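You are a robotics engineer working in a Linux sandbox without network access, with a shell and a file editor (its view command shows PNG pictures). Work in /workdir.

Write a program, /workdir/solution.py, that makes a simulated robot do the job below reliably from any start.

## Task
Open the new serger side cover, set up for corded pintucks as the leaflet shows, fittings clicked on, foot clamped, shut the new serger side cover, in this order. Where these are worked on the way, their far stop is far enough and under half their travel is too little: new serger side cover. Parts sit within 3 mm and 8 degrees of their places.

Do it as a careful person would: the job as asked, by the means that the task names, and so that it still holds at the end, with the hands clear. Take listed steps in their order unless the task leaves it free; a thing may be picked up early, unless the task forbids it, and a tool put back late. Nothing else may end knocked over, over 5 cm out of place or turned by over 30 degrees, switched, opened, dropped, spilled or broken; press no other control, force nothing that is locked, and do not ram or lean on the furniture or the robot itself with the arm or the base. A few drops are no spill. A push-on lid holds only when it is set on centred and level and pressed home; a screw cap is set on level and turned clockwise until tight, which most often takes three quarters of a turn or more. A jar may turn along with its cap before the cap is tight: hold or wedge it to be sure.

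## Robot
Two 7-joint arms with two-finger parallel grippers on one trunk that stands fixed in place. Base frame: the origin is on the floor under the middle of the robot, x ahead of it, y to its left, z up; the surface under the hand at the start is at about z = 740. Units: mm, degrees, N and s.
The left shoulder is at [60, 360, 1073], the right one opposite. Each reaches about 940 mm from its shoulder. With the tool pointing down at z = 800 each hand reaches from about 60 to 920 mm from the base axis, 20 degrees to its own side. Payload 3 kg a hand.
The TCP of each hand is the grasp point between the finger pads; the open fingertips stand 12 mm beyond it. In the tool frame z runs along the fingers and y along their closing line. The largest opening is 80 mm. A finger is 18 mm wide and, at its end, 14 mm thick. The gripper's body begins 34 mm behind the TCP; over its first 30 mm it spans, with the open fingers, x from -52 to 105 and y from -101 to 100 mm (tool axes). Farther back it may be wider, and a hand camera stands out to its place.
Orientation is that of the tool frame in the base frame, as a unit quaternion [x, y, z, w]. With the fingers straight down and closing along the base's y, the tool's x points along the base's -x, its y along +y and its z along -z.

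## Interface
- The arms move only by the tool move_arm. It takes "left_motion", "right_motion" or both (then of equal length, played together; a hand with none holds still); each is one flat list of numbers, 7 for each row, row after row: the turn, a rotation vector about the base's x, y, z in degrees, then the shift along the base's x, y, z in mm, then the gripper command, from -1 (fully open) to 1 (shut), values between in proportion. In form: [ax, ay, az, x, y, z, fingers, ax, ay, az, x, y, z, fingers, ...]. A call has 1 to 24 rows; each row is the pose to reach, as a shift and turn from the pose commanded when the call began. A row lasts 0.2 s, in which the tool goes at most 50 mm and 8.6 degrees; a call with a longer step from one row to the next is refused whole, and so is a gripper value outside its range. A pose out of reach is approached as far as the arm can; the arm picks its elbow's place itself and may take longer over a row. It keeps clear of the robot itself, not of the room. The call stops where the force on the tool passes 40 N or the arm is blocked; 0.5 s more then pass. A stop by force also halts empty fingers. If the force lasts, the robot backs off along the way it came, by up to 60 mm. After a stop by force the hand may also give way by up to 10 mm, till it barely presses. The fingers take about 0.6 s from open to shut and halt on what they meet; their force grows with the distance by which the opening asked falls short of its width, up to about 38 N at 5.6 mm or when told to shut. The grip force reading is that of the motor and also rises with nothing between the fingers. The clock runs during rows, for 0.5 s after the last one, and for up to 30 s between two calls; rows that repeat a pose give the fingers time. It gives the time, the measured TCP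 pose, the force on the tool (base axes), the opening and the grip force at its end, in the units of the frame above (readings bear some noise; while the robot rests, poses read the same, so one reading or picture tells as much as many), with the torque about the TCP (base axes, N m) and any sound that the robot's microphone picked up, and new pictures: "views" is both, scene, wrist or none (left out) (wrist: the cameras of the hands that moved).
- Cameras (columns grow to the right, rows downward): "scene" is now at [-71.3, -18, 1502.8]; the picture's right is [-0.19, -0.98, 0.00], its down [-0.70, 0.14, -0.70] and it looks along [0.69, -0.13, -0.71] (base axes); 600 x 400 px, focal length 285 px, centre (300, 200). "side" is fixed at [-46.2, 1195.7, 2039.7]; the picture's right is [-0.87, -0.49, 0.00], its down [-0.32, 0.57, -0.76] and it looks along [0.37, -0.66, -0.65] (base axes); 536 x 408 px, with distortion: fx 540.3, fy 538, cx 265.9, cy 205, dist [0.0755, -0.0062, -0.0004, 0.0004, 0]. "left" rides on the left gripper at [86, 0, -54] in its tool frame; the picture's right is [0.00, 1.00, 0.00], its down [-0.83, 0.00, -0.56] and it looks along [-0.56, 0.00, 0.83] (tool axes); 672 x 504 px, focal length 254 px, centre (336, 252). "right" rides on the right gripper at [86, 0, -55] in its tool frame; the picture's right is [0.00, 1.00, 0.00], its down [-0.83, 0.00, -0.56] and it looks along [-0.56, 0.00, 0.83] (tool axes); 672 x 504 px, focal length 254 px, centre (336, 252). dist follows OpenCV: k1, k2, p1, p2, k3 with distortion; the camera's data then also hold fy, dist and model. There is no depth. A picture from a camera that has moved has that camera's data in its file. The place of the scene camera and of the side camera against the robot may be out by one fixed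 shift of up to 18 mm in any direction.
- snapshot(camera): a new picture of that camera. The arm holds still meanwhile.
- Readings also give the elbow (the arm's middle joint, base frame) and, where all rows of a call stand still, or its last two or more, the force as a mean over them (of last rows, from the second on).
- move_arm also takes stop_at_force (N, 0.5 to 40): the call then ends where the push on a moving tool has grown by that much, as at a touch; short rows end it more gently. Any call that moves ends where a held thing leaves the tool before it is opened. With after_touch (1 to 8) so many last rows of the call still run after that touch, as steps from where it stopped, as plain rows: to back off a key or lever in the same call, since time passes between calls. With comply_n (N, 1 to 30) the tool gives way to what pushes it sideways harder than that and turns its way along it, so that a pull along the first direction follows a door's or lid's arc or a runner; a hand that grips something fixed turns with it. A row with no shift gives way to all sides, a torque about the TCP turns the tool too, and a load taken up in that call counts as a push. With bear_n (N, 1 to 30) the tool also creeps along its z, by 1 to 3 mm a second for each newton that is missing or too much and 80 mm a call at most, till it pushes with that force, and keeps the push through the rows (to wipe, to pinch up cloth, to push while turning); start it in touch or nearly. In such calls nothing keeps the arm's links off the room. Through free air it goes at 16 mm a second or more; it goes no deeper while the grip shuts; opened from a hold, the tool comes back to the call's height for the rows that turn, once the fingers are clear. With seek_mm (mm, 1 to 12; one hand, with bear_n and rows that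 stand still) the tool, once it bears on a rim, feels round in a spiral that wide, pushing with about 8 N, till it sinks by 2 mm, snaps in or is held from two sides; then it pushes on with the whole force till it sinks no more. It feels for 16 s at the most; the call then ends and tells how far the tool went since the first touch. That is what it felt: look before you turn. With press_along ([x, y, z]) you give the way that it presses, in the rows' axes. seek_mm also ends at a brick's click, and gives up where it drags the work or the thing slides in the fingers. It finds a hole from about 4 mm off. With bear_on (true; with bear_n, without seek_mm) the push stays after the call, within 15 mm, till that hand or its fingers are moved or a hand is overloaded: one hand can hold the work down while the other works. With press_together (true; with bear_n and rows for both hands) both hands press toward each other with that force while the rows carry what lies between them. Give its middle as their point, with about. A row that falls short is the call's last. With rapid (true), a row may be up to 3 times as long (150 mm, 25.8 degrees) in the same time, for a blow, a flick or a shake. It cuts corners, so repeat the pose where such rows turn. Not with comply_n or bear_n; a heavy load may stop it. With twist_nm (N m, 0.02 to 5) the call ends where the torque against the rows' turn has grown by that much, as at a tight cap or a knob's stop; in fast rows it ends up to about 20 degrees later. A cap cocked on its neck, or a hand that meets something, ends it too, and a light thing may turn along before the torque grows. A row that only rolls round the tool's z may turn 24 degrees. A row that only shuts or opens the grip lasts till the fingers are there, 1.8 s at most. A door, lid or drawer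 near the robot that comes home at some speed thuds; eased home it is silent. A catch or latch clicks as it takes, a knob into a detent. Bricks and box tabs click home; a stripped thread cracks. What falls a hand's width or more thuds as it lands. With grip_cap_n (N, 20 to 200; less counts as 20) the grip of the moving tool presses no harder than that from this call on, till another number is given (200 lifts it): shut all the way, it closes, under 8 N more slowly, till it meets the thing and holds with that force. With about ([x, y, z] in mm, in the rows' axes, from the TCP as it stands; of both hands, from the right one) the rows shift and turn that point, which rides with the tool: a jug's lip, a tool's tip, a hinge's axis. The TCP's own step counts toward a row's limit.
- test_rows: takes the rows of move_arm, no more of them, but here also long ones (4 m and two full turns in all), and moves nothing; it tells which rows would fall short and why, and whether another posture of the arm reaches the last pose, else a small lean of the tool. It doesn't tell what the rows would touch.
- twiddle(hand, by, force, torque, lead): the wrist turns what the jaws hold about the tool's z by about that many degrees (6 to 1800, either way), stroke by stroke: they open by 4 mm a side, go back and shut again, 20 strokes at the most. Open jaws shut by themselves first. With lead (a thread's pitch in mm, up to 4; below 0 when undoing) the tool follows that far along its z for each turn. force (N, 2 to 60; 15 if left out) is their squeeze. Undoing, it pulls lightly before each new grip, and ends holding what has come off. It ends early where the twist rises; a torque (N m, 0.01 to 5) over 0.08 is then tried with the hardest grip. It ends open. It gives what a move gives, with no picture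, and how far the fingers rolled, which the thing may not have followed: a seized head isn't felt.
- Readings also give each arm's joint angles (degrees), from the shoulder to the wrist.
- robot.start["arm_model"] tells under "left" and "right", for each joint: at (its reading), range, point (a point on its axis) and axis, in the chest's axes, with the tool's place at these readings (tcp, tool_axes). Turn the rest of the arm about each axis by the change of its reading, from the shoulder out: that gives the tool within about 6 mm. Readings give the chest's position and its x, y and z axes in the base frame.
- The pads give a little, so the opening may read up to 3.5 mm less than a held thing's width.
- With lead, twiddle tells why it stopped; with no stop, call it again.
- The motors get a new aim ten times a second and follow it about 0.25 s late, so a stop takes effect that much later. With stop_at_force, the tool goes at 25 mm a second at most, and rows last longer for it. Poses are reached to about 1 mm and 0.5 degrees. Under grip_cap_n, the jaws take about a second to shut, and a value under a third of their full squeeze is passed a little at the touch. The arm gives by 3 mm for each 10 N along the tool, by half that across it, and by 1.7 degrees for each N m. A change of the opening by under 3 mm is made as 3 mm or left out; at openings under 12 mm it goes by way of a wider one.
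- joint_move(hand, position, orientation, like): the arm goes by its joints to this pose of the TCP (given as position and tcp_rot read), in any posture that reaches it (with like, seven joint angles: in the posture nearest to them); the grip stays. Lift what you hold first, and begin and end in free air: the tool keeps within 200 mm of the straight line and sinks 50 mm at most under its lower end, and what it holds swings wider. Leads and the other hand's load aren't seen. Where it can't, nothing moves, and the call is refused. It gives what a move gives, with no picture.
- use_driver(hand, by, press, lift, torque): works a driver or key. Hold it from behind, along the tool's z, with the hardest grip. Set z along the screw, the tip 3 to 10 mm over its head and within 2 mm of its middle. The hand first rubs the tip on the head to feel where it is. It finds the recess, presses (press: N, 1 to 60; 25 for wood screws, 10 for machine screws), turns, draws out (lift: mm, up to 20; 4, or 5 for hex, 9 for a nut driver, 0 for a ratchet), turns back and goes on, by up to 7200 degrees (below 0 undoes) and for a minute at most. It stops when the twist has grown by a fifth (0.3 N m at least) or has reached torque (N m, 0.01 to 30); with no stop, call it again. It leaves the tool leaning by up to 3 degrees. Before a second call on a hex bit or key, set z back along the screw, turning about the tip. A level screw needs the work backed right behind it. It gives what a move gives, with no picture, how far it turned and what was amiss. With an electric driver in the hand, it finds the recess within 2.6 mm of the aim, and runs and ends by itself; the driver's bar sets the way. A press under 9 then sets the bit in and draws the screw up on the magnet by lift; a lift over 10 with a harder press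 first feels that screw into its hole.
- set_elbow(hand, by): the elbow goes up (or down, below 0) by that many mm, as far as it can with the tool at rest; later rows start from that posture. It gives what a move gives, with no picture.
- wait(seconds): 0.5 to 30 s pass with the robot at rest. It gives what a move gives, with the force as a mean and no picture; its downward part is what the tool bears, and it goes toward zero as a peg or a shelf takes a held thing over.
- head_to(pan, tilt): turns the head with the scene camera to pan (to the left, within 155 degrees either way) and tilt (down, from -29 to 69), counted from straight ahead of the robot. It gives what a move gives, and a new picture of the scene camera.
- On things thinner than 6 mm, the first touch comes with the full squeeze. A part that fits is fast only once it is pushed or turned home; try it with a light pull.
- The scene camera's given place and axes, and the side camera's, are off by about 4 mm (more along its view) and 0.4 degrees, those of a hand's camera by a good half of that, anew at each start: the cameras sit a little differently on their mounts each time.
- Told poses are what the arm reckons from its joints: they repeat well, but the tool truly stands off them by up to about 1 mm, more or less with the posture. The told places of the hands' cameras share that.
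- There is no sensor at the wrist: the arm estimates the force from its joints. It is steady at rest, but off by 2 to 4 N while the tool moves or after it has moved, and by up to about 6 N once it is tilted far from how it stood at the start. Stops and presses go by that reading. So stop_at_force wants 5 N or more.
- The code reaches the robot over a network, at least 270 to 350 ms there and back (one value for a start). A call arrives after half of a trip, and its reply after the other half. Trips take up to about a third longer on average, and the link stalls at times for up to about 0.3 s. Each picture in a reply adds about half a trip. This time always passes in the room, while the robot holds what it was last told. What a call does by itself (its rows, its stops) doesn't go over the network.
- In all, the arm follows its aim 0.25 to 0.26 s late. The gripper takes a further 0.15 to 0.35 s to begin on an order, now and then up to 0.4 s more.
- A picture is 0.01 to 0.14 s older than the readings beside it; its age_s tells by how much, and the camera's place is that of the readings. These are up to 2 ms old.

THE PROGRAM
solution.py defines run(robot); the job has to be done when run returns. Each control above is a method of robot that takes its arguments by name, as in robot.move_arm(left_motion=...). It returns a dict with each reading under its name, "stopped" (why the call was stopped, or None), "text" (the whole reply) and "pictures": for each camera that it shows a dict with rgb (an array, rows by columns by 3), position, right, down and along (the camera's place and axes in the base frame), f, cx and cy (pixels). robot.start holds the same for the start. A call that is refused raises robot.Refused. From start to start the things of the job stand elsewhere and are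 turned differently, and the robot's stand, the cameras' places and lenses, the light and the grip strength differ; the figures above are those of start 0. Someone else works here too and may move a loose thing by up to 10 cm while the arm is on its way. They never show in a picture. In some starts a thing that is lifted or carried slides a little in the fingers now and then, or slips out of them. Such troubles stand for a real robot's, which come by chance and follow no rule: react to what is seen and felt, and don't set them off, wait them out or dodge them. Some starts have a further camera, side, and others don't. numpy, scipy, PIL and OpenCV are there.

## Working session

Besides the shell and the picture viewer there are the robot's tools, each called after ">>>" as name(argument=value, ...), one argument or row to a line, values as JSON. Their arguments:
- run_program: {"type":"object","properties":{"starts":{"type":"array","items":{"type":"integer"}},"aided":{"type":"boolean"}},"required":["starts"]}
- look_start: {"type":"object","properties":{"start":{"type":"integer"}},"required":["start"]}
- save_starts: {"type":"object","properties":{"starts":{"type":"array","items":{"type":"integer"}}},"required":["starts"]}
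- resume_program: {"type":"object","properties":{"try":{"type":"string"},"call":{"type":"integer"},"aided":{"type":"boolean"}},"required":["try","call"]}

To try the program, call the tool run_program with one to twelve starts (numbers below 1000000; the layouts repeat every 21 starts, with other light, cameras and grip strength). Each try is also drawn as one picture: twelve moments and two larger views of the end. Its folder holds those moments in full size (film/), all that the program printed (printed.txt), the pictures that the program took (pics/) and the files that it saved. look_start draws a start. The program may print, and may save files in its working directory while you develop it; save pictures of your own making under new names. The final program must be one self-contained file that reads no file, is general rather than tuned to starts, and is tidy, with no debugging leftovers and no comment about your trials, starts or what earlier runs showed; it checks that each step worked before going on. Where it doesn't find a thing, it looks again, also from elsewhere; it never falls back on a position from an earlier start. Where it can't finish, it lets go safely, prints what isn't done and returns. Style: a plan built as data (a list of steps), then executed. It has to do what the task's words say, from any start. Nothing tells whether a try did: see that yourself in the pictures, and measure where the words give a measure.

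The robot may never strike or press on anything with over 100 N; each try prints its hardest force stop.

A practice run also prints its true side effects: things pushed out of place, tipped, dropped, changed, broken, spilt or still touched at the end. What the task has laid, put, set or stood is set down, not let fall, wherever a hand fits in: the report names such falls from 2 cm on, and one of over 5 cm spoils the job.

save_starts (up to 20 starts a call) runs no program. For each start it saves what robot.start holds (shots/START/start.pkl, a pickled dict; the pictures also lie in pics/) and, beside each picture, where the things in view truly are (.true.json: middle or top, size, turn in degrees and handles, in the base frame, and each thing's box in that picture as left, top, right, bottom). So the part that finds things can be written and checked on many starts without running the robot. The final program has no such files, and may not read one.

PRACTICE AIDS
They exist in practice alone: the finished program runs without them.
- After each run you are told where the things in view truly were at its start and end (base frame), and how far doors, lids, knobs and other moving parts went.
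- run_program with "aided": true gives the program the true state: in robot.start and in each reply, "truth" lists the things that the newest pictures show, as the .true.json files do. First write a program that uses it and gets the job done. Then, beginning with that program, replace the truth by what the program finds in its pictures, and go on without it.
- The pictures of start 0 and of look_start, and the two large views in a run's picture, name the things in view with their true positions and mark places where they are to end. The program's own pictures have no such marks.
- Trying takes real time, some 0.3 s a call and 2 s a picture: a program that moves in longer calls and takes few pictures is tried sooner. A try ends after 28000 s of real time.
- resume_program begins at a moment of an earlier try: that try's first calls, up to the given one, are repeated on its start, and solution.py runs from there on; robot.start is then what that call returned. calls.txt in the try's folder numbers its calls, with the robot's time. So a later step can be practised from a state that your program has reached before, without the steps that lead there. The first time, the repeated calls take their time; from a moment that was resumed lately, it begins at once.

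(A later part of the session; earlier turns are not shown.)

```bash
cd /workdir && cat src/a_math.py src/e_eye.py src/c_scene.py; cat devtail.py; cat t_run.py t_survey.py t_state.py lg.sh rs.sh mk.sh ed.py
```

```text
"""Sets a serger up for corded pintucks with two arms.

Lengths are in mm, angles in degrees, forces in N. Places on the serger are given in its own
frame (u to its back, v to its left, z up from the floor), whose origin is on the side cover's hinge.
"""
import collections
import contextlib
import copy
import functools
import itertools
import math

import cv2
import numpy as np
from scipy import ndimage
from scipy.optimize import least_squares
from scipy.spatial import cKDTree
from scipy.spatial.transform import Rotation

X, Y, Z = np.eye(3)
TABLE = 740.0
CHANCE = np.random.default_rng(1)


class Trouble(Exception):
    """A step did not do what it should."""


class Refusal(Trouble):
    """The robot hasn't begun on an order."""


# ---------------------------------------------------------------- geometry

def vec(*values):
    return np.array(values, float)


def unit(v):
    v = np.asarray(v, float)
    return v / np.linalg.norm(v, axis=-1, keepdims=True)


def turn(axis, degrees):
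    """The rotation matrix about a unit axis."""
    a = math.radians(degrees)
    k = np.array([[0, -axis[2], axis[1]], [axis[2], 0, -axis[0]], [-axis[1], axis[0], 0]])
    return np.eye(3) + math.sin(a) * k + (1 - math.cos(a)) * k @ k


def rotation_vector(matrix):
    """Axis times angle, in degrees."""
    return np.degrees(cv2.Rodrigues(np.ascontiguousarray(matrix))[0].ravel())


def from_vector(degrees):
    return cv2.Rodrigues(np.radians(np.asarray(degrees, float)))[0]


def heading(v):
    return math.degrees(math.atan2(v[1], v[0]))


def wrapped(degrees):
    return (degrees + 180.0) % 360.0 - 180.0


def corners(low, high):
    return np.array(list(itertools.product(*zip(low, high))), float)


def rings(*profile, count=28):
    """The corners of a round piece, from (radius, height) pairs."""
    around = np.arange(count) * 2 * math.pi / count
    return np.array([(r * math.cos(a), r * math.sin(a), z) for r, z in profile for a in around])


def grid(low, high, spacing):
    x, y = np.meshgrid(*[np.arange(a, b + spacing / 2, spacing) for a, b in zip(low[:2], high[:2])], indexing="ij")
    return np.stack([x, y, 0 * x], -1)


class Pose:
    """A place and an orientation; also the frame that they span."""

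    def __init__(self, p, R=np.eye(3)):
        self.p, self.R = np.array(p, float), np.array(R, float)

    def __matmul__(self, other):
        return Pose(self.at(other.p), self.R @ other.R)

    def at(self, points):
        return np.asarray(points, float) @ self.R.T + self.p

    def local(self, points):
        return (np.asarray(points, float) - self.p) @ self.R

    def inverse(self):
        return Pose(-self.p @ self.R, self.R.T)

    def shifted(self, by):
        return Pose(self.p + by, self.R)

    def backed(self, by):
        return self.shifted(-by * self.R[:, 2])

    @property
    def upright(self):
        return self.R[2, 2] > 0.95

    @property
    def yaw(self):
        return heading(self.R[:, 0])


ORIGIN = Pose((0, 0, 0))


def level(x, y, z, yaw=0.0):
    return Pose((x, y, z), turn(Z, yaw))


def pointing(azimuth, tilt):
    """Tool axes with a level closing line, the fingers tilted from straight down toward the azimuth.

    The camera is under the fingers when the tilt is positive, and over them when it is negative.
    """
    return turn(Z, azimuth) @ turn(Y, 180.0 - tilt)


def placed(R, point, tip):
    """The tool pose that brings a spot of the tool to a point."""
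    return Pose(point - R @ vec(*tip), R)


def spun(pose, degrees, centre):
    """A pose turned about the upright line through a point."""
    return Pose(centre, turn(Z, degrees)) @ pose.shifted(-centre)


def all_round(pose, centre, step):
    return [spun(pose, yaw, centre) for yaw in range(0, 360, step)]


def between(a, b, step=45.0, swing=8.0):
    """Poses along the straight way from a to b, without a."""
    w = rotation_vector(b.R @ a.R.T)
    n = max(1, math.ceil(np.linalg.norm(b.p - a.p) / step), math.ceil(np.linalg.norm(w) / swing))
    return [Pose(a.p + (b.p - a.p) * k / n, from_vector(w * k / n) @ a.R) for k in range(1, n + 1)]


def sweep(way, step=20.0, swing=6.0):
    """The same along a way from pose to pose, with its start."""
    return [way[0], *(pose for a, b in zip(way, way[1:]) for pose in between(a, b, step, swing))]



# ---------------------------------------------------------------- seeing

COLOURS = {"red": (0.70, 0.25, 0.26), "orange": (0.52, 0.25, 0.09), "yellow": (0.56, 0.45, 0.11),
           "blue": (0.15, 0.30, 0.43), "purple": (0.17, 0.08, 0.25), "wood": (0.80, 0.63, 0.47)}
DARKEST = {"grey": 0.54, "black": 0.25}


class View:
    """A picture from a hand's camera."""

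    def __init__(self, hand, picture):
        axes = np.array([picture[name] for name in ("right", "down", "along")], float).T
        self.hand, self.told = hand, Pose(hand.pose.at(HAND_CAMERA.p), Rotation.from_matrix(axes).as_matrix())
        self.pose, self.tool, self.gap = self.told @ hand.correction, hand.pose, hand.gap
        self.focal, self.centre = picture["f"], vec(picture["cx"], picture["cy"]) - 0.5
        self.raw = np.asarray(picture["rgb"], np.uint8)
        self.clear = self.uncovered(hand.gap)
        shown = self.raw[self.clear][::7].astype(np.float32)
        sums = shown.sum(1)
        self.white = np.median(shown[sums >= np.percentile(sums, 75)], axis=0)
        self.masks = {}

    def uncovered(self, gap):
        """Where the hand's own fingers and body don't hide the room."""
        mask = np.ones(self.raw.shape[:2], np.uint8)
        pieces = [corners((-20, -40, -40), (21, 40, -33))]
        for side in (1, -1):
            pad = corners((-10, -1, -7), (10, 15, 13))
            shank = np.vstack([corners((-11, 4, -7), (11, 15, -5)), corners((-12, 10, -36), (12, 29, -30))])
            pieces += [(piece + (0, gap / 2, 0)) * (1, side, 1) for piece in (pad, shank)]
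        for piece in pieces:
            local = HAND_CAMERA.local(piece)
            pixels = local[:, :2] / local[:, 2:] * self.focal + self.centre
            cv2.fillConvexPoly(mask, cv2.convexHull(pixels.round().astype(np.int32)), 0)
        mask[int(self.centre[1] + 0.8 * self.focal):] = 0
        return cv2.erode(mask, np.ones((5, 5), np.uint8), borderValue=0) > 0

    def project(self, points):
        """The pixels of points; those behind the camera fall far outside the picture."""
        local = self.pose.local(points)
        depth = local[..., 2:]
        return np.where(depth > 10, local[..., :2] / np.maximum(depth, 10) * self.focal + self.centre, -1e4)

    def rays(self, pixels):
        flat = (np.asarray(pixels, float) - self.centre) / self.focal
        return unit(np.concatenate([flat, np.ones_like(flat[..., :1])], -1) @ self.pose.R.T)

    def at_height(self, pixels, z):
        rays = self.rays(pixels)
        return self.pose.p + rays * (z - self.pose.p[2]) / np.minimum(rays[..., 2:], -1e-3)

    def shows(self, pixels, mask=None):
        """Whether the pixels lie in the uncovered part of the picture, or in a mask."""
        rows, columns = self.clear.shape
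        column, row = np.moveaxis(np.clip(pixels + 0.5, 0, (columns - 1, rows - 1)).astype(int), -1, 0)
        return (self.clear if mask is None else mask)[row, column]

    def covered_by(self, solids):
        mask = np.zeros(self.clear.shape, np.uint8)
        for pixels in (self.project(solid.corners()) for solid in solids):
            if pixels.min() > -5e3:
                cv2.fillConvexPoly(mask, cv2.convexHull(np.int32(pixels)), 1)
        return mask > 0

    def tinted(self, colour, points):
        """Whether the picture has a colour where these points would be."""
        if colour not in self.masks:
            self.masks[colour] = looks(self.raw / self.white, colour) & self.clear
        return self.shows(self.project(points), self.masks[colour])

    def compare(self, earlier):
        """Marks as "new" what stands out in this view, but didn't in an earlier one from the same place."""
        def standing_out(rgb):
            rgb = cv2.GaussianBlur(np.float32(rgb), (0, 0), 0.8)
            return np.abs(rgb - cv2.medianBlur(np.uint8(np.clip(rgb * 200, 0, 255)), 61) / 200).max(-1)
        pixels = np.moveaxis(np.indices(self.clear.shape)[::-1], 0, -1)
        before = earlier.colours(earlier.project(self.at_height(pixels, TABLE)))
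        rise = standing_out(self.raw / self.white) - ndimage.maximum_filter(standing_out(before), 3)
        self.masks["new"] = (rise > 0.04) & self.clear

    def colours(self, pixels):
        """The colours at rows of pixels, as shares of white."""
        return cv2.remap(self.raw, np.float32(pixels), None, cv2.INTER_LINEAR) / self.white


def strength(rgb, colour):
    """How much of a colour there is: about 1 on it and 0 beside it, in proportion where they mix."""
    if colour in DARKEST:
        return rgb.mean(-1) * -1.6
    chroma = vec(*COLOURS[colour]) - np.mean(COLOURS[colour])
    return rgb @ (chroma / (chroma @ chroma))


def looks(rgb, colour, leeway=1.0):
    """Which of the colours could be this one, in any light or shade."""
    hsv = cv2.cvtColor(np.float32(rgb).reshape(1, -1, 3), cv2.COLOR_RGB2HSV).reshape(rgb.shape)
    hue, saturation, value = np.moveaxis(hsv, -1, 0)
    if colour in DARKEST:
        return (value < DARKEST[colour] * leeway) & (saturation * value < 0.08 * leeway)
    own_hue, own_saturation, _ = cv2.cvtColor(np.float32([[COLOURS[colour]]]), cv2.COLOR_RGB2HSV)[0, 0]
    spread = 12 if own_hue < 60 or colour == "red" else 30
    return ((np.abs(wrapped(hue - own_hue)) < spread * leeway) & (saturation * value > 0.05 / leeway) &
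            (saturation > 0.5 * own_saturation / leeway ** 2) & (saturation < 1.55 * own_saturation * leeway))

# ---------------------------------------------------------------- things in the way

def joined(a, b):
    """The signed distance to a corner, from the signed distances to its two faces."""
    return np.hypot(np.maximum(a, 0), np.maximum(b, 0)) + np.minimum(np.maximum(a, b), 0)


class Solid:
    """Something that fills part of the box of the given half sizes round its frame's origin."""

    def __init__(self, frame, half):
        self.frame, self.half = frame, vec(*half)
        reach = np.abs(frame.R) @ self.half
        self.low, self.high = frame.p - reach, frame.p + reach

    def moved(self, pose):
        other = copy.copy(self)
        Solid.__init__(other, pose @ self.frame, self.half)
        return other

    def corners(self):
        return self.frame.at(corners(-self.half, self.half))


class Block(Solid):
    """A box between two corners, its edges along y rounded."""

    def __init__(self, low, high, rounding=0.0):
        super().__init__(Pose((vec(*low) + high) / 2), (vec(*high) - low) / 2)
        self.rounding = rounding

    def distance(self, points):
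        d = np.abs(self.frame.local(points)) - self.half
        return joined(joined(d[..., 0] + self.rounding, d[..., 2] + self.rounding) - self.rounding, d[..., 1])

    def balls(self):
        return carried(ball_box(-self.half, self.half, min(*self.half, 4), 10), self.frame)


class Post(Solid):
    """A cylinder or cone on its foot."""

    def __init__(self, foot, height, radius, top_radius=None):
        self.radii = radius, top_radius or radius
        super().__init__(Pose(vec(*foot) + height / 2 * Z), (max(self.radii), max(self.radii), height / 2))

    def radius(self, z):
        return np.interp(z, (-self.half[2], self.half[2]), self.radii)

    def distance(self, points):
        x, y, z = np.moveaxis(self.frame.local(points), -1, 0)
        return joined(np.hypot(x, y) - self.radius(z), np.abs(z) - self.half[2])

    def balls(self):
        size = min(*self.half, 3)
        heights = np.linspace(size - self.half[2], self.half[2] - size, math.ceil((self.half[2] - size) / 6) + 1)
        points = rings(*[(self.radius(z) - size, z) for z in heights], count=1 if self.half[0] <= size else 14)
        return np.c_[self.frame.at(points), np.full(len(points), size)]


class Relief:
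    """Things of no known shape, given as heights over a grid on the table."""

    def __init__(self, cells, heights):
        self.spacing = cells[1, 0, 0] - cells[0, 0, 0]
        self.low, self.high = cells[0, 0] + TABLE * Z, cells[-1, -1] + max(heights.max(), TABLE) * Z
        levels = np.arange(TABLE, self.high[2] + 80, self.spacing)
        self.field = ndimage.distance_transform_edt(levels > heights[..., None], self.spacing) - self.spacing / 2

    def distance(self, points):
        return ndimage.map_coordinates(self.field, (points - self.low).T / self.spacing, order=1, mode="nearest")


class Balls:
    """A body made of balls."""

    def __init__(self, balls):
        self.balls = balls
        self.low, self.high = (balls[:, :3] - balls[:, 3:]).min(0), (balls[:, :3] + balls[:, 3:]).max(0)

    def distance(self, points):
        return (np.linalg.norm(points[:, None] - self.balls[:, :3], axis=-1) - self.balls[:, 3]).min(1)


def clearance(solids, balls, enough=40.0):
    """The least distance from balls (one set, or a stack of sets) to the solids."""
    balls = np.asarray(balls)
    flat = balls.reshape(-1, 4)
    least = np.full(len(flat), enough)
    low, high = flat[:, :3] - flat[:, 3:] - enough, flat[:, :3] + flat[:, 3:] + enough
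    lowest, highest = low.min(0, initial=np.inf), high.max(0, initial=-np.inf)
    for solid in solids:
        if (solid.low < highest).all() and (solid.high > lowest).all():
            near = np.flatnonzero(((low < solid.high) & (high > solid.low)).all(1))
            least[near] = np.minimum(least[near], solid.distance(flat[near, :3]) - flat[near, 3])
    return least.reshape(balls.shape[:-1]).min(-1)


def distances(solids, points, enough=40.0):
    """The distance from each of the points to the solids."""
    return clearance(solids, np.insert(points, 3, 0, axis=-1)[..., None, :], enough)


# ---- dev logging
import pickle as _pickle, time as _time, traceback as _tb, builtins as _b
_LOG=open('log.txt','w');_VIEWS=[];_S={'n':0,'job':None}
def _r(x,n=1): return np.round(np.asarray(x,float),n).tolist()
def _log(*a):
    j=_S['job'];_b.print(f"[{_S['n']} t{j.rig.reply.get('time',0):.0f}]" if j else '',*a,file=_LOG,flush=True)
def print(*a):
    _log('#####',*a)
    if not str(a[0]).startswith('done'): _b.print(f"[{_S['n']}]",*a)
def tilt_of(R): return math.degrees(math.atan2(-R[2, 0], -R[2, 2]))
Hand.azimuth=lambda self,R: self.middle + wrapped(heading(R[:, 1]) - 90.0 - self.middle)
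def _loc(p):
    F=_S['job'].bench.serger
    return _r(F.local(p) if F else p)
def _pp(P):
    if P is None: return None
    F=_S['job'].bench.serger
    return f"{_loc(P.p)} yaw {wrapped(P.yaw-(F.yaw if F else 0)):.1f} lean {math.degrees(math.acos(np.clip(P.R[2,2],-1,1))):.0f}"
def _wrap(cls,name,post):
    f=getattr(cls,name)
    def g(self,*a,**k):
        t=_time.process_time();out=f(self,*a,**k);post(self,out,_time.process_time()-t,*a,**k);return out
    setattr(cls,name,g)
_call=Rig.call
def _c(self,control,**k):
    n=len(self.sounds);_S['n']+=1
    try: out=_call(self,control,**k)
    except Trouble as t:
        h=self.left if k.get('hand')=='left' else self.right;_log('  REFUSED',str(t)[:70],_r(h.pose.p,0),_r(h.joints,0),_r(k.get('position',0),0),_r(k.get('like',0),0));raise
    if self.halt or len(self.sounds)>n or control not in('move_arm','joint_move') or 'seek_mm' in k:
        h=self.left if 'left_motion' in k or k.get('hand')=='left' else self.right
        _log('  call',control,h.side,_loc(h.pose.p),'F',_r(h.force),'gap',h.gap,self.sounds[n:],(self.halt or '')[:90],[l for l in out['text'].splitlines() if l.split(':')[0].split('_')[0].split()[0] not in('left','right','time','chest','head','stopped','heard')][:3] if 'seek_mm' in k else '')
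    return out
Rig.call=_c
def _look(h,v,t):
    _VIEWS.append(dict(n=_S['n'],side=h.side,tool=(h.pose.p,h.pose.R),gap=h.gap,truth=h.rig.reply.get('truth')));_log('  look',h.side,_loc(h.pose.p),f'az {h.azimuth(h.pose.R):.0f} tilt {tilt_of(h.pose.R):.0f} gap {h.gap}')
_wrap(Hand,'look',_look)
_wrap(Hand,'touch',lambda h,o,t,*a,**k:_log('  touch short',_r(o),_loc(h.pose.p)))
_wrap(Hand,'press',lambda h,o,t,*a,**k:_log('  press',o,_loc(h.pose.p)))
_wrap(Hand,'grip',lambda h,o,t,*a,**k:_log('  grip',a,h.gap))
_wrap(Hand,'plan',lambda h,o,t,s,g,*a,**k:(o is None or t>2) and _log('  plan',h.side,_loc(g.p),f'az {h.azimuth(g.R):.0f} tilt {tilt_of(g.R):.0f}',o and (len(o),sum(x[2] for x in o)),f'{t:.1f}s',_r(h.joints,0)))
_wrap(Worker,'set_down',lambda w,o,t,*a,**k:_log('  set_down height',_r(o)))
_wrap(Worker,'feel_in',lambda w,o,t,*a,**k:_log('  feel_in height',_r(o)))
_wrap(Bench,'find',lambda b,o,t,p,*a,**k:_log('  find',p.name,o,_pp(p.pose),f'{t:.1f}s'))
_wrap(Bench,'find_serger',lambda b,o,t,*a,**k:_log('  serger',b.serger and (_r(b.serger.p),_r(b.serger.yaw,2))))
_meas=Bench.measure
def _m(b,p,views,*a,**k):
    before=p.pose;o=_meas(b,p,views,*a,**k)
    import sys
    if sys._getframe(1).f_code.co_name!='review' or not o: _log('  measure',sys._getframe(1).f_code.co_name,p.name,o,_pp(p.pose),'by',_r(p.pose.p-before.p),_r(fit(views,p.kind.shape,p.pose,(0,)*6,reaches=(2,))[1],2))
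    return o
Bench.measure=_m
_chk=Hold.check
def _ck(h):
    s=h.pose;o=_chk(h);_VIEWS[-1]['hold']=(h.part.name,s.p,s.R)
    if h.pose is not s: _log('  SLID in hand',_r(h.pose.p-s.p),_r(rotation_vector(h.pose.R@s.R.T)))
    return o
Hold.check=_ck
_wrap(Job,'see_at_plate',lambda j,o,t,h,p:_log('  at plate',p.name,_r(o.p),_r(o.yaw)))
_wrap(Bench,'find_plate',lambda b,o,t,v:_log('  plate',_pp(b.plate)))
def _tl(R): return round(math.copysign(math.degrees(math.acos(-R[2,2])),tilt_of(R)))
_wrap(Chooser,'next_leg',lambda c,o,t,*a:_log('  move',o.part.name,o.take.hand.side,'tilt',_tl(o.take.pose.R),_tl(o.leave.pose.R),'az',round(o.take.hand.azimuth(o.take.pose.R)),round(o.take.hand.azimuth(o.leave.pose.R)),'room',round(o.take.score),round(o.leave.score),_r(o.take.loaded[0],0),o.leave.spot.ground[0],_pp(o.leave.place),'offset',_r(o.leave.spot.offset.p[2]),_r(rotation_vector(o.leave.spot.offset.R),0),f'{t:.0f}s'))
_wrap(Bench,'candidates',lambda b,o,t,p,v,pl,f=False:f and _log('  candidates',p.name,len(v),[_pp(x) for x in o[:4]],f'{t:.0f}s'))
_wrap(Hand,'take_route',lambda h,o,t,s,r:len(h.load) and _log('  carried',len(r),'top',round(max(x.pose.p[2] for x in r))))
_play=Hand.play
def _p(h,poses,**k):
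    q0=h.joints;q=h.chain.follow(poses,q0);q=q[0,-1] if len(q) else None
    o=_play(h,poses,**k)
    if o and (q is None or np.abs(q-h.joints).max()>4): _log('  JOINTS',h.side,len(poses),_r(q0,0),'->',_r(h.joints,0),'model',q is not None and _r(q,0))
    return o
Hand.play=_p
_wrap(Hand,'take_route',lambda h,o,t,s,r:np.abs(h.joints-r[-1].posture).max()>4 and _log('  ROUTE END',h.side,_r(h.joints,0),'planned',_r(r[-1].posture,0)))
_hi=Hold.__init__
def _hin(h,*a): _hi(h,*a);_log('  HOLD',h.part.name,h.gap)
Hold.__init__=_hin
import zlib as _z, base64 as _b64
_RESUME=None
def _flat(x):
    if isinstance(x,Pose): return ('POSE',x.p.tolist(),x.R.tolist())
    if isinstance(x,Part): return ('PART',x.name)
    if isinstance(x,Hand): return ('HAND',x.side)
    if isinstance(x,dict): return {k:_flat(v) for k,v in x.items()}
    if type(x) in (list,tuple): return type(x)(_flat(v) for v in x)
    return x
def _unflat(x,j):
    if type(x) is tuple and x and type(x[0]) is str and x[0] in('POSE','PART','HAND'): return Pose(*x[1:]) if x[0]=='POSE' else j.parts[x[1]] if x[0]=='PART' else getattr(j,x[1])
    if isinstance(x,dict): return {k:_unflat(v,j) for k,v in x.items()}
    if type(x) in (list,tuple): return type(x)(_unflat(v,j) for v in x)
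    return x
_rel=Relief.__init__
def _ri(s,cells,heights): _rel(s,cells,heights);s.heights=heights
Relief.__init__=_ri
def _save(j,title):
    b=j.bench;pick=lambda o,*no:_flat({k:v for k,v in vars(o).items() if k not in no})
    st=dict(n=_S['n'],title=title,bench=pick(b,'parts','clutter','bare'),bare=None if b.bare is None else np.uint8(np.minimum(b.bare,255)),heights=b.clutter and np.int16(b.clutter[0].heights),
            parts={k:pick(p,'kind') for k,p in j.parts.items()},hands={h.side:_flat(dict(correction=h.correction,opening=h.opening,aim=h.aim,load=h.load)) for h in (j.left,j.right)},
            first=[(v.hand.side,_flat(v.pose)) for v in j.first_views],hold=j.hold and pick(j.hold,'leave'),model={k:j.rig.robot.start.get(k) for k in('arm_model','chest position','chest axes')})
    open(f"state_{_S['n']}.b64",'w').write(_b64.b64encode(_z.compress(_pickle.dumps(st))).decode())
def _restore(j,st):
    vars(j.bench).update(_unflat(st['bench'],j));j.bench.bare=None if st['bare'] is None else st['bare']*1.0
    if len(st['heights']): j.bench.clutter=[Relief(grid(*REACH,10),st['heights']*1.0)]
    for k,v in st['parts'].items(): vars(j.parts[k]).update(_unflat(v,j))
    for k,v in st['hands'].items(): vars(getattr(j,k)).update(_unflat(v,j))
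    if st['hold']: j.hold=Hold.__new__(Hold);vars(j.hold).update(_unflat(st['hold'],j))
    _S['n']=st['n']
_co=carry_out
def carry_out(job,title,*a):
    if _RESUME and not _S.get('on') and title!=_RESUME['title']: return True
    _S['on']=True;_S['title']=title;_save(job,title);return _co(job,title,*a)
_rec=Job.recover
def _rc(j,*a): _save(j,_S.get('title'));return _rec(j,*a)
Job.recover=_rc
_init=Job.__init__
def _i(self,robot):
    if _RESUME: robot.start.update({k:v for k,v in _RESUME['model'].items() if k not in robot.start})
    _init(self,robot);_S['job']=self
    if _RESUME: _restore(self,_RESUME)
Job.__init__=_i
_run=run
def run(robot):
    try: _run(robot)
    except Exception: _b.print(_tb.format_exc()[-900:]);_log(_tb.format_exc())
    j=_S['job'];F=j.bench.serger
    _pickle.dump(dict(views=_VIEWS,corr={h.side:(h.correction.p,h.correction.R) for h in (j.left,j.right)},serger=F and (F.p,F.R)),open('views.pkl','wb'))
    _b.print('calls',_S['n'],'cpu',round(_time.process_time()))
from t_fit import *
def load(run):
    """views of a full dev run, keyed by call number"""
    import re
    d=[x for x in glob.glob(f'/workdir/runs/{run}*') if os.path.isdir(x)][0]
    s=int(d.split('start')[1]);rig=Rig(Fake(s%21))
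    P=pickle.load(open(d+'/views.pkl','rb'))
    for h in (rig.left,rig.right): h.correction=Pose(*P['corr'][h.side])
    fs=sorted(glob.glob(d+'/pics/*_left.png')+glob.glob(d+'/pics/*_right.png'))[2:]
    assert len(fs)==len(P['views']),(len(fs),len(P['views']))
    class L(dict):
        def __missing__(self,n):
            k=[i for i,v in enumerate(P['views']) if v['n']==n][0];v=P['views'][k]
            self[n]=load_view(rig,fs[k],v['gap'],Pose(*v['tool']));self[n].truth=v.get('truth');self[n].name=str(n);return self[n]
    V=L();V.ns=[v['n'] for v in P['views']]
    return rig,V,(Pose(*P['serger']) if P['serger'] else None),s
from t_choose import *
from t_run import load
for run in sys.argv[1:]:
    rig,V,F,s=load(run);vs=[V[n] for n in V.ns[:11]];T=truth(s%21);t0=time.time()
    b=Bench();b.find_all(vs);miss=[n for n,p in b.parts.items() if p.pose is None];t1=time.time();line=[]
    for n,p in b.parts.items():
        if p.pose is None: continue
        k='stand' if n=='bar' else n.split()[0] if 'cone' not in n else 'cone';t=min((q for kk,q in T if kk==k),key=lambda q:np.linalg.norm(q.p-p.pose.p))
        line.append(f"{n[:2]} {np.linalg.norm((t.p-p.pose.p)[:2]):.1f}"+('' if p.kind.is_round else f"/{wrapped(t.yaw-p.pose.yaw):.0f}")+('' if p.pose.upright else ' LYING'))
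    b.map_clutter(vs,matches(vs))
    print(s,miss,np.round(true_frame(s%21).local(b.serger.p)[:2],1),round(b.serger.yaw,2),', '.join(line),f'{t1-t0:.0f}s {time.time()-t1:.0f}s',flush=True)
"""job=state('041_start12',30): offline job from a saved state"""
import sys,os,glob
sys.path.insert(0,'/workdir');os.chdir('/workdir')
from t_run import *
import built,pickle,zlib,base64
def state(run,n):
    s=int(run.split('start')[1]);st=pickle.loads(zlib.decompress(base64.b64decode(open(f'runs/{run}/state_{n}.b64').read())))
    j=Job(Fake(s%21))
    def un(x):
        if type(x) is tuple and x and type(x[0]) is str and x[0] in('POSE','PART','HAND'): return Pose(*x[1:]) if x[0]=='POSE' else j.parts[x[1]] if x[0]=='PART' else getattr(j,x[1])
        if isinstance(x,dict): return {k:un(v) for k,v in x.items()}
        if type(x) in (list,tuple): return type(x)(un(v) for v in x)
        return x
    vars(j.bench).update(un(st['bench']));j.bench.bare=None if st['bare'] is None else st['bare']*1.0
    if len(st['heights']): j.bench.clutter=[Relief(grid(*REACH,10),st['heights']*1.0)];j.bench.clutter[0].heights=st['heights']
    for k,v in st['parts'].items(): vars(j.parts[k]).update(un(v))
    for h in (j.left,j.right):
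        h.correction=un(st['hands'][h.side]['correction']);h.pose=h.aim=h.home;h.joints=h.rest
    return j
def worst(b,balls,*without):
    return sorted((round(float(clearance(v,balls,60.)),1),k) for k,v in b.things().items() if k not in without and v)[:3]
#!/bin/bash
# lg.sh RUN START [from] [to] : dev log between call numbers
awk -v a=${3:-0} -v b=${4:-99999} '{n=substr($1,2)+0; if($1!~/^\[/||(n>=a&&n<=b))print}' /workdir/runs/$1_start$2/log.txt | grep -v "ROUTE\|grip (" | uniq | awk '{k=$3 $4; if($3=="plan"&&k==p){c++; if(c>1)next} else c=0; p=k; print}' | cut -c1-${W:-180} | head -${N:-70}
#!/bin/bash
# rs.sh RUN_startS N [exp.py] : solution.py that resumes the program's state at call N
cd /workdir; (cat src/*.py devtail.py; echo "_RESUME=_pickle.loads(_z.decompress(_b64.b64decode('$(cat runs/$1/state_$2.b64)')))"; [ -n "$3" ] && cat $3) > solution.py; python -m py_compile solution.py && python -m pyflakes solution.py 2>/dev/null | head -5; wc -c solution.py
#!/bin/bash
cd /workdir; if [ "$1" = final ]; then cat src/*.py > solution.py; else cat src/*.py devtail.py > solution.py; fi; python -m py_compile solution.py && python -m pyflakes solution.py 2>/dev/null | head; wc -l solution.py
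def sub(f,a,b):
    f='/workdir/'+(f if f.endswith('.py') else [x for x in __import__('glob').glob('/workdir/src/'+f+'*')][0][9:])
    s=open(f).read();assert s.count(a)==1,(f,s.count(a),a);open(f,'w').write(s.replace(a,b))
def between(f,a,b,new):
    """replace from the start of a up to (not including) b"""
    f='/workdir/'+(f if f.endswith('.py') else [x for x in __import__('glob').glob('/workdir/src/'+f+'*')][0][9:])
    s=open(f).read();assert s.count(a)==1,(f,s.count(a),a);i=s.index(a);j=s.index(b,i+1) if b else len(s);open(f,'w').write(s[:i]+new+s[j:])
```

```bash
cd /workdir && cat t_fit.py t_drop.py; N=60 ./lg.sh 043 2 0 200
```

```text
from t_cache import *
SHAPES={'holder':HOLDER.shape,'reel':REEL.shape,'cap':CAP.shape,'foot':FOOT.shape,'guide':GUIDE.shape,'stand':STAND.shape,**{c:cone_kind(c).shape for c in ('orange','yellow','blue')}}
def overlay(v,shape,pose,half=40,s=4,gain=1.0,found=True):
    c=v.project(pose.at(np.vstack([p for _,p in shape.pieces] or [shape.edges.reshape(-1,3)]))).mean(0).round().astype(int)
    M=np.array([[s,0,-(c[0]-half)*s],[0,s,-(c[1]-half)*s]],float)
    im=cv2.warpAffine(np.uint8(np.clip(v.raw/v.white*220*gain,0,255)),M,(2*half*s,2*half*s),flags=cv2.INTER_CUBIC)
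    for col,spots,n in shape.outline(v,pose):
        px=v.project(pose.at(spots))
        if not len(px): continue
        off,clear=edges_near(v,col,px,n,2)
        for p,o,k in zip(px,off,clear):
            q=M@np.r_[p,1];cv2.circle(im,tuple(int(round(x)) for x in q),1 if s>3 else 0,(0,255,0) if k and abs(o)<1.2 else (255,0,255),-1)
    cv2.putText(im,getattr(v,'name',''),(2,10),0,0.35,(255,255,0))
    return im
KIND={'cone holder':'holder','cord reel':'reel','reel cap':'cap','corded tuck foot':'foot','pintuck guide':'guide'}
def truth(s,vs=None):
    out=[]
    for t in things(s):
        if t['name'] in KIND: out.append((KIND[t['name']],level(*t['centre'][:2],t['foot_top_z'][0],t['yaw'])))
        if t['name']=='thread bar':
            B=level(*t['centre'][:2],740,t['yaw']+180);out.append(('stand',Pose(B.at((-40,-6.5,0)),B.R)))
        if t['name']=='serger cone':
            p=level(*t['centre'][:2],740)
            k=max(('orange','yellow','blue'),key=lambda c:sum(v.tinted(c,p.at((0,0,50))) for v in vs)) if vs else 'cone'
            out.append((k,p))
    return out
if __name__=='__main__':
    import time
    for run in RUNS:
        rig,vs,s=cached(run);line=[]
        for k,p in sorted(truth(s,vs),key=lambda t:t[0]):
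            o=k in('foot','guide','stand')
            q,sh=fit(vs,SHAPES[k],p.shifted(vec(3,-3,0)),(10,10,0,0,0,10*o))
            d=q.p-p.p;line.append(f"{k[:3]}({d[0]:.1f},{d[1]:.1f}{f',{wrapped(q.yaw-p.yaw):.0f}' if o else ''}){support(sh)*100:.0f}")
        print(s,' '.join(line))
from t_state import *
import re
def cases(s):
    """(name, truth centre, foot/top, close views), far views"""
    rig,V,F,_=load(f'042_start{s}');out=[];far=[];stage=0
    for l in open(f'runs/042_start{s}/log.txt'):
        m=re.match(r'\[(\d+) ',l)
        if not m: continue
        n=int(m.group(1))
        if 'DROPPED' in l or (stage==0 and 'skip' in l): far=[]
        if 'CLOSE' in l: stage=1
        if 'TRUTH' in l:
            t=eval(l[l.index('('):l.rindex(')')+1]);out.append((t[0],vec(*t[1]),t[4],[]))
        if '  look ' in l: (out[-1][3] if stage else far).append(V[n])
    return rig,F,out,far,V
def crop(v,p,half,size=200):
    c=v.project(p);s=size/2/half
    return cv2.warpAffine(np.uint8(np.clip(v.raw/v.white*220,0,255)),np.array([[s,0,-(c[0]-half)*s],[0,s,-(c[1]-half)*s]]),(size,size),flags=cv2.INTER_CUBIC)
def sheet(ims,cols,f='v/a.png'):
    ims=ims+[0*ims[0]]*(-len(ims)%cols)
    Image.fromarray(np.vstack([np.hstack(ims[i:i+cols]) for i in range(0,len(ims),cols)])).save(f)
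if __name__=='__main__':
    ims=[]
    for s in (2,12,7,13):
        rig,F,out,far,V=cases(s)
        for name,c,ft,vs in out:
            odd=ft[0] not in(740,750,756) or name in('corded tuck foot','pintuck guide') or name=='reel cap' and s!=2 or name=='thread bar' and c[2]<800
            if odd and not (name=='pintuck guide' and s==2):
                near=sorted((v for v in far if v.shows(v.project(c))),key=lambda v:np.linalg.norm(v.pose.p-c))[:1]
                for v in (vs[:1]+near)[:1+(name[:4] in('cord','pint','thre') and name!='cord reel')]:
                    r={'serger cone':85,'thread bar':230}.get(name,45)
                    im=crop(v,c,min(r*254/np.linalg.norm(v.pose.p-c),250),180);cv2.putText(im,f'{s} {v.name} {name[-6:]}',(2,12),0,0.4,(255,0,0));ims.append(im)
    sheet(ims,7);print(len(ims))
[4 t7]   look left [430.3, 330.1, 1220.0] az -10 tilt 8 gap 80.1
[6 t11]   look left [379.8, 90.6, 1200.0] az 15 tilt 22 gap 80.1
[9 t16]   look left [619.9, 229.7, 1220.0] az 20 tilt -20 gap 80.1
[12 t21]   look left [619.9, 440.3, 1200.2] az -60 tilt 10 gap 80.1
[14 t24]   look left [680.4, 300.6, 1200.2] az -105 tilt -8 gap 80.1
[18 t32]   look right [429.9, -449.6, 1220.1] az 5 tilt 8 gap 80.1
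[20 t35]   look right [380.1, -189.6, 1199.9] az -5 tilt 22 gap 80.1
[23 t40]   look right [660.1, -380.0, 1220.1] az -30 tilt -20 gap 80.1
[25 t44]   look right [560.3, -750.2, 1199.6] az -20 tilt 10 gap 80.1
[28 t49]   look right [620.0, -620.2, 1200.2] az 60 tilt 10 gap 80.1
[30 t52]   look right [699.8, -499.6, 1200.1] az 105 tilt -8 gap 80.1
[30 t52]   serger ([568.0, 120.6, 0.0], 20.01)
[30 t52]   find guide True [196.4, 60.6, 756.0] yaw -122.4 lean 0 10.3s
[30 t52]   find foot False None 0.9s
[30 t52]   find reel True [-153.9, -329.2, 740.0] yaw -20.0 lean 0 0.9s
[30 t52]   find cap True [-241.4, -290.1, 740.0] yaw -20.0 lean 0 0.5s
[30 t52]   find bar True [134.8, -580.4, 750.1] yaw 5.9 lean 1 10.1s
[30 t52]   find holder 1 True [-111.8, -492.0, 740.0] yaw -20.0 lean 0 1.4s
[30 t52]   find holder 2 True [-213.2, -556.9, 740.0] yaw -20.0 lean 0 1.4s
[30 t52]   find holder 3 True [-78.2, -413.3, 740.0] yaw -20.0 lean 0 1.3s
[30 t52]   find orange cone True [-39.5, -519.2, 740.0] yaw -20.0 lean 0 0.4s
[30 t52]   find yellow cone True [-71.3, -627.6, 740.0] yaw -20.0 lean 0 0.5s
[30 t52]   find blue cone True [122.7, -409.9, 740.0] yaw -20.0 lean 0 0.4s
[30 t52] ##### done: look the table over
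[35 t93]   look left [226.3, 43.4, 841.5] az -10 tilt -0 gap 80.1
[35 t93]   candidates foot 1 ['[234.2, 104.5, 740.0] yaw -124.2 lean 0', '[219.9, 101.3, 760.0] yaw -117.8 lean 0', '[246.5, 93.9, 750.5] yaw 140.9 lean 98'] 4s
[35 t93]   find foot True [234.2, 104.5, 740.0] yaw -124.2 lean 0 4.0s
[35 t93]   move foot left tilt 30 30 az -14 20 room 5 6 [0.0, 0.0, 45.0] bed [-64.0, -70.4, 855.0] yaw -90.0 lean 0 offset 0.0 [0.0, 0.0, 0.0] 0s
[39 t104]   look left [229.2, 108.5, 904.2] az -14 tilt 30 gap 29.7
[41 t107]   look left [228.9, 108.2, 809.5] az -14 tilt 30 gap 29.7
[41 t107]   measure approach foot False [234.2, 104.5, 740.0] yaw -124.2 lean 0 by [0.0, 0.0, 0.0] [0.19]
[45 t113]   look left [264.0, 87.7, 820.6] az -10 tilt 0 gap 79.5
[48 t120]   look left [200.5, 96.7, 821.1] az -145 tilt -0 gap 79.5
[48 t120]   measure spot foot False [234.2, 104.5, 740.0] yaw -124.2 lean 0 by [0.0, 0.0, 0.0] [0.14, 0.06]
[48 t120]   candidates foot 2 ['[189.2, 60.8, 743.0] yaw 149.7 lean 83', '[213.8, 104.5, 752.0] yaw 160.2 lean 89'] 9s
[48 t120]   find foot True [189.2, 60.8, 743.0] yaw 149.7 lean 83 9.0s
[48 t120] ##### trouble: lay the foot ready on the needle plate: the foot wasn't seen as expected
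[52 t137]   look left [222.9, 41.7, 821.2] az -10 tilt -0 gap 79.5
[52 t137]   candidates foot 1 ['[226.1, 110.3, 760.0] yaw -121.1 lean 0', '[242.4, 101.5, 744.5] yaw 53.5 lean 176'] 4s
[52 t137]   find foot True [226.1, 110.3, 760.0] yaw -121.1 lean 0 3.9s
[52 t137]   move foot left tilt 30 30 az -11 20 room 12 5 [0.0, 0.0, 45.0] bed [-64.0, -70.4, 855.0] yaw -90.0 lean 0 offset 0.0 [0.0, 0.0, 0.0] 0s
[55 t146]   look left [220.9, 113.4, 923.1] az -11 tilt 30 gap 30.2
[57 t150]   look left [220.9, 113.0, 828.1] az -11 tilt 30 gap 30.2
[57 t150]   measure approach foot False [226.1, 110.3, 760.0] yaw -121.1 lean 0 by [0.0, 0.0, 0.0] [0.46]
[60 t155]   look left [256.0, 92.5, 841.5] az -10 tilt 0 gap 80.1
[64 t163]   look left [191.5, 101.2, 841.4] az -145 tilt -0 gap 80.1
[64 t163]   measure spot foot False [226.1, 110.3, 760.0] yaw -121.1 lean 0 by [0.0, 0.0, 0.0] [0.43, 0.35]
[64 t163]   candidates foot 2 ['[223.7, 99.6, 751.7] yaw 56.5 lean 179', '[189.1, 58.6, 741.9] yaw 147.6 lean 80', '[195.6, 34.6, 748.9] yaw -123.0 lean 175'] 9s
[64 t163]   find foot True [223.7, 99.6, 751.7] yaw 56.5 lean 179 8.9s
[64 t163] ##### trouble: lay the foot ready on the needle plate: the foot wasn't seen as expected
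[68 t179]   look left [253.5, 82.2, 826.5] az -10 tilt -0 gap 80.1
[68 t179]   candidates foot 1 ['[235.6, 94.1, 744.0] yaw 55.0 lean 172'] 4s
[68 t179]   find foot True [235.6, 94.1, 744.0] yaw 55.0 lean 172 3.8s
[68 t179]   move foot left tilt 2 10 az -15 45 room 5 5 [0.0, 0.0, 45.0] bed [-101.7, -155.9, 863.0] yaw 115.0 lean 180 offset 0.0 [0.0, 0.0, 0.0] 71s
[71 t215]   look left [239.7, 90.9, 902.6] az -15 tilt 2 gap 30.2
[73 t217]   look left [239.8, 91.0, 807.7] az -15 tilt 2 gap 30.2
[73 t217]   measure approach foot True [230.1, 96.7, 748.3] yaw 55.7 lean 180 by [-6.0, 0.6, 4.3] [0.77]
[73 t217]   measure approach foot True [230.2, 96.7, 748.1] yaw 55.7 lean 178 by [0.1, 0.0, -0.2] [0.55, 0.75]
[73 t217] ##### trouble: lay the foot ready on the needle plate: the foot has moved
[76 t222]   look left [260.1, 78.9, 822.8] az -10 tilt 0 gap 80.1
```

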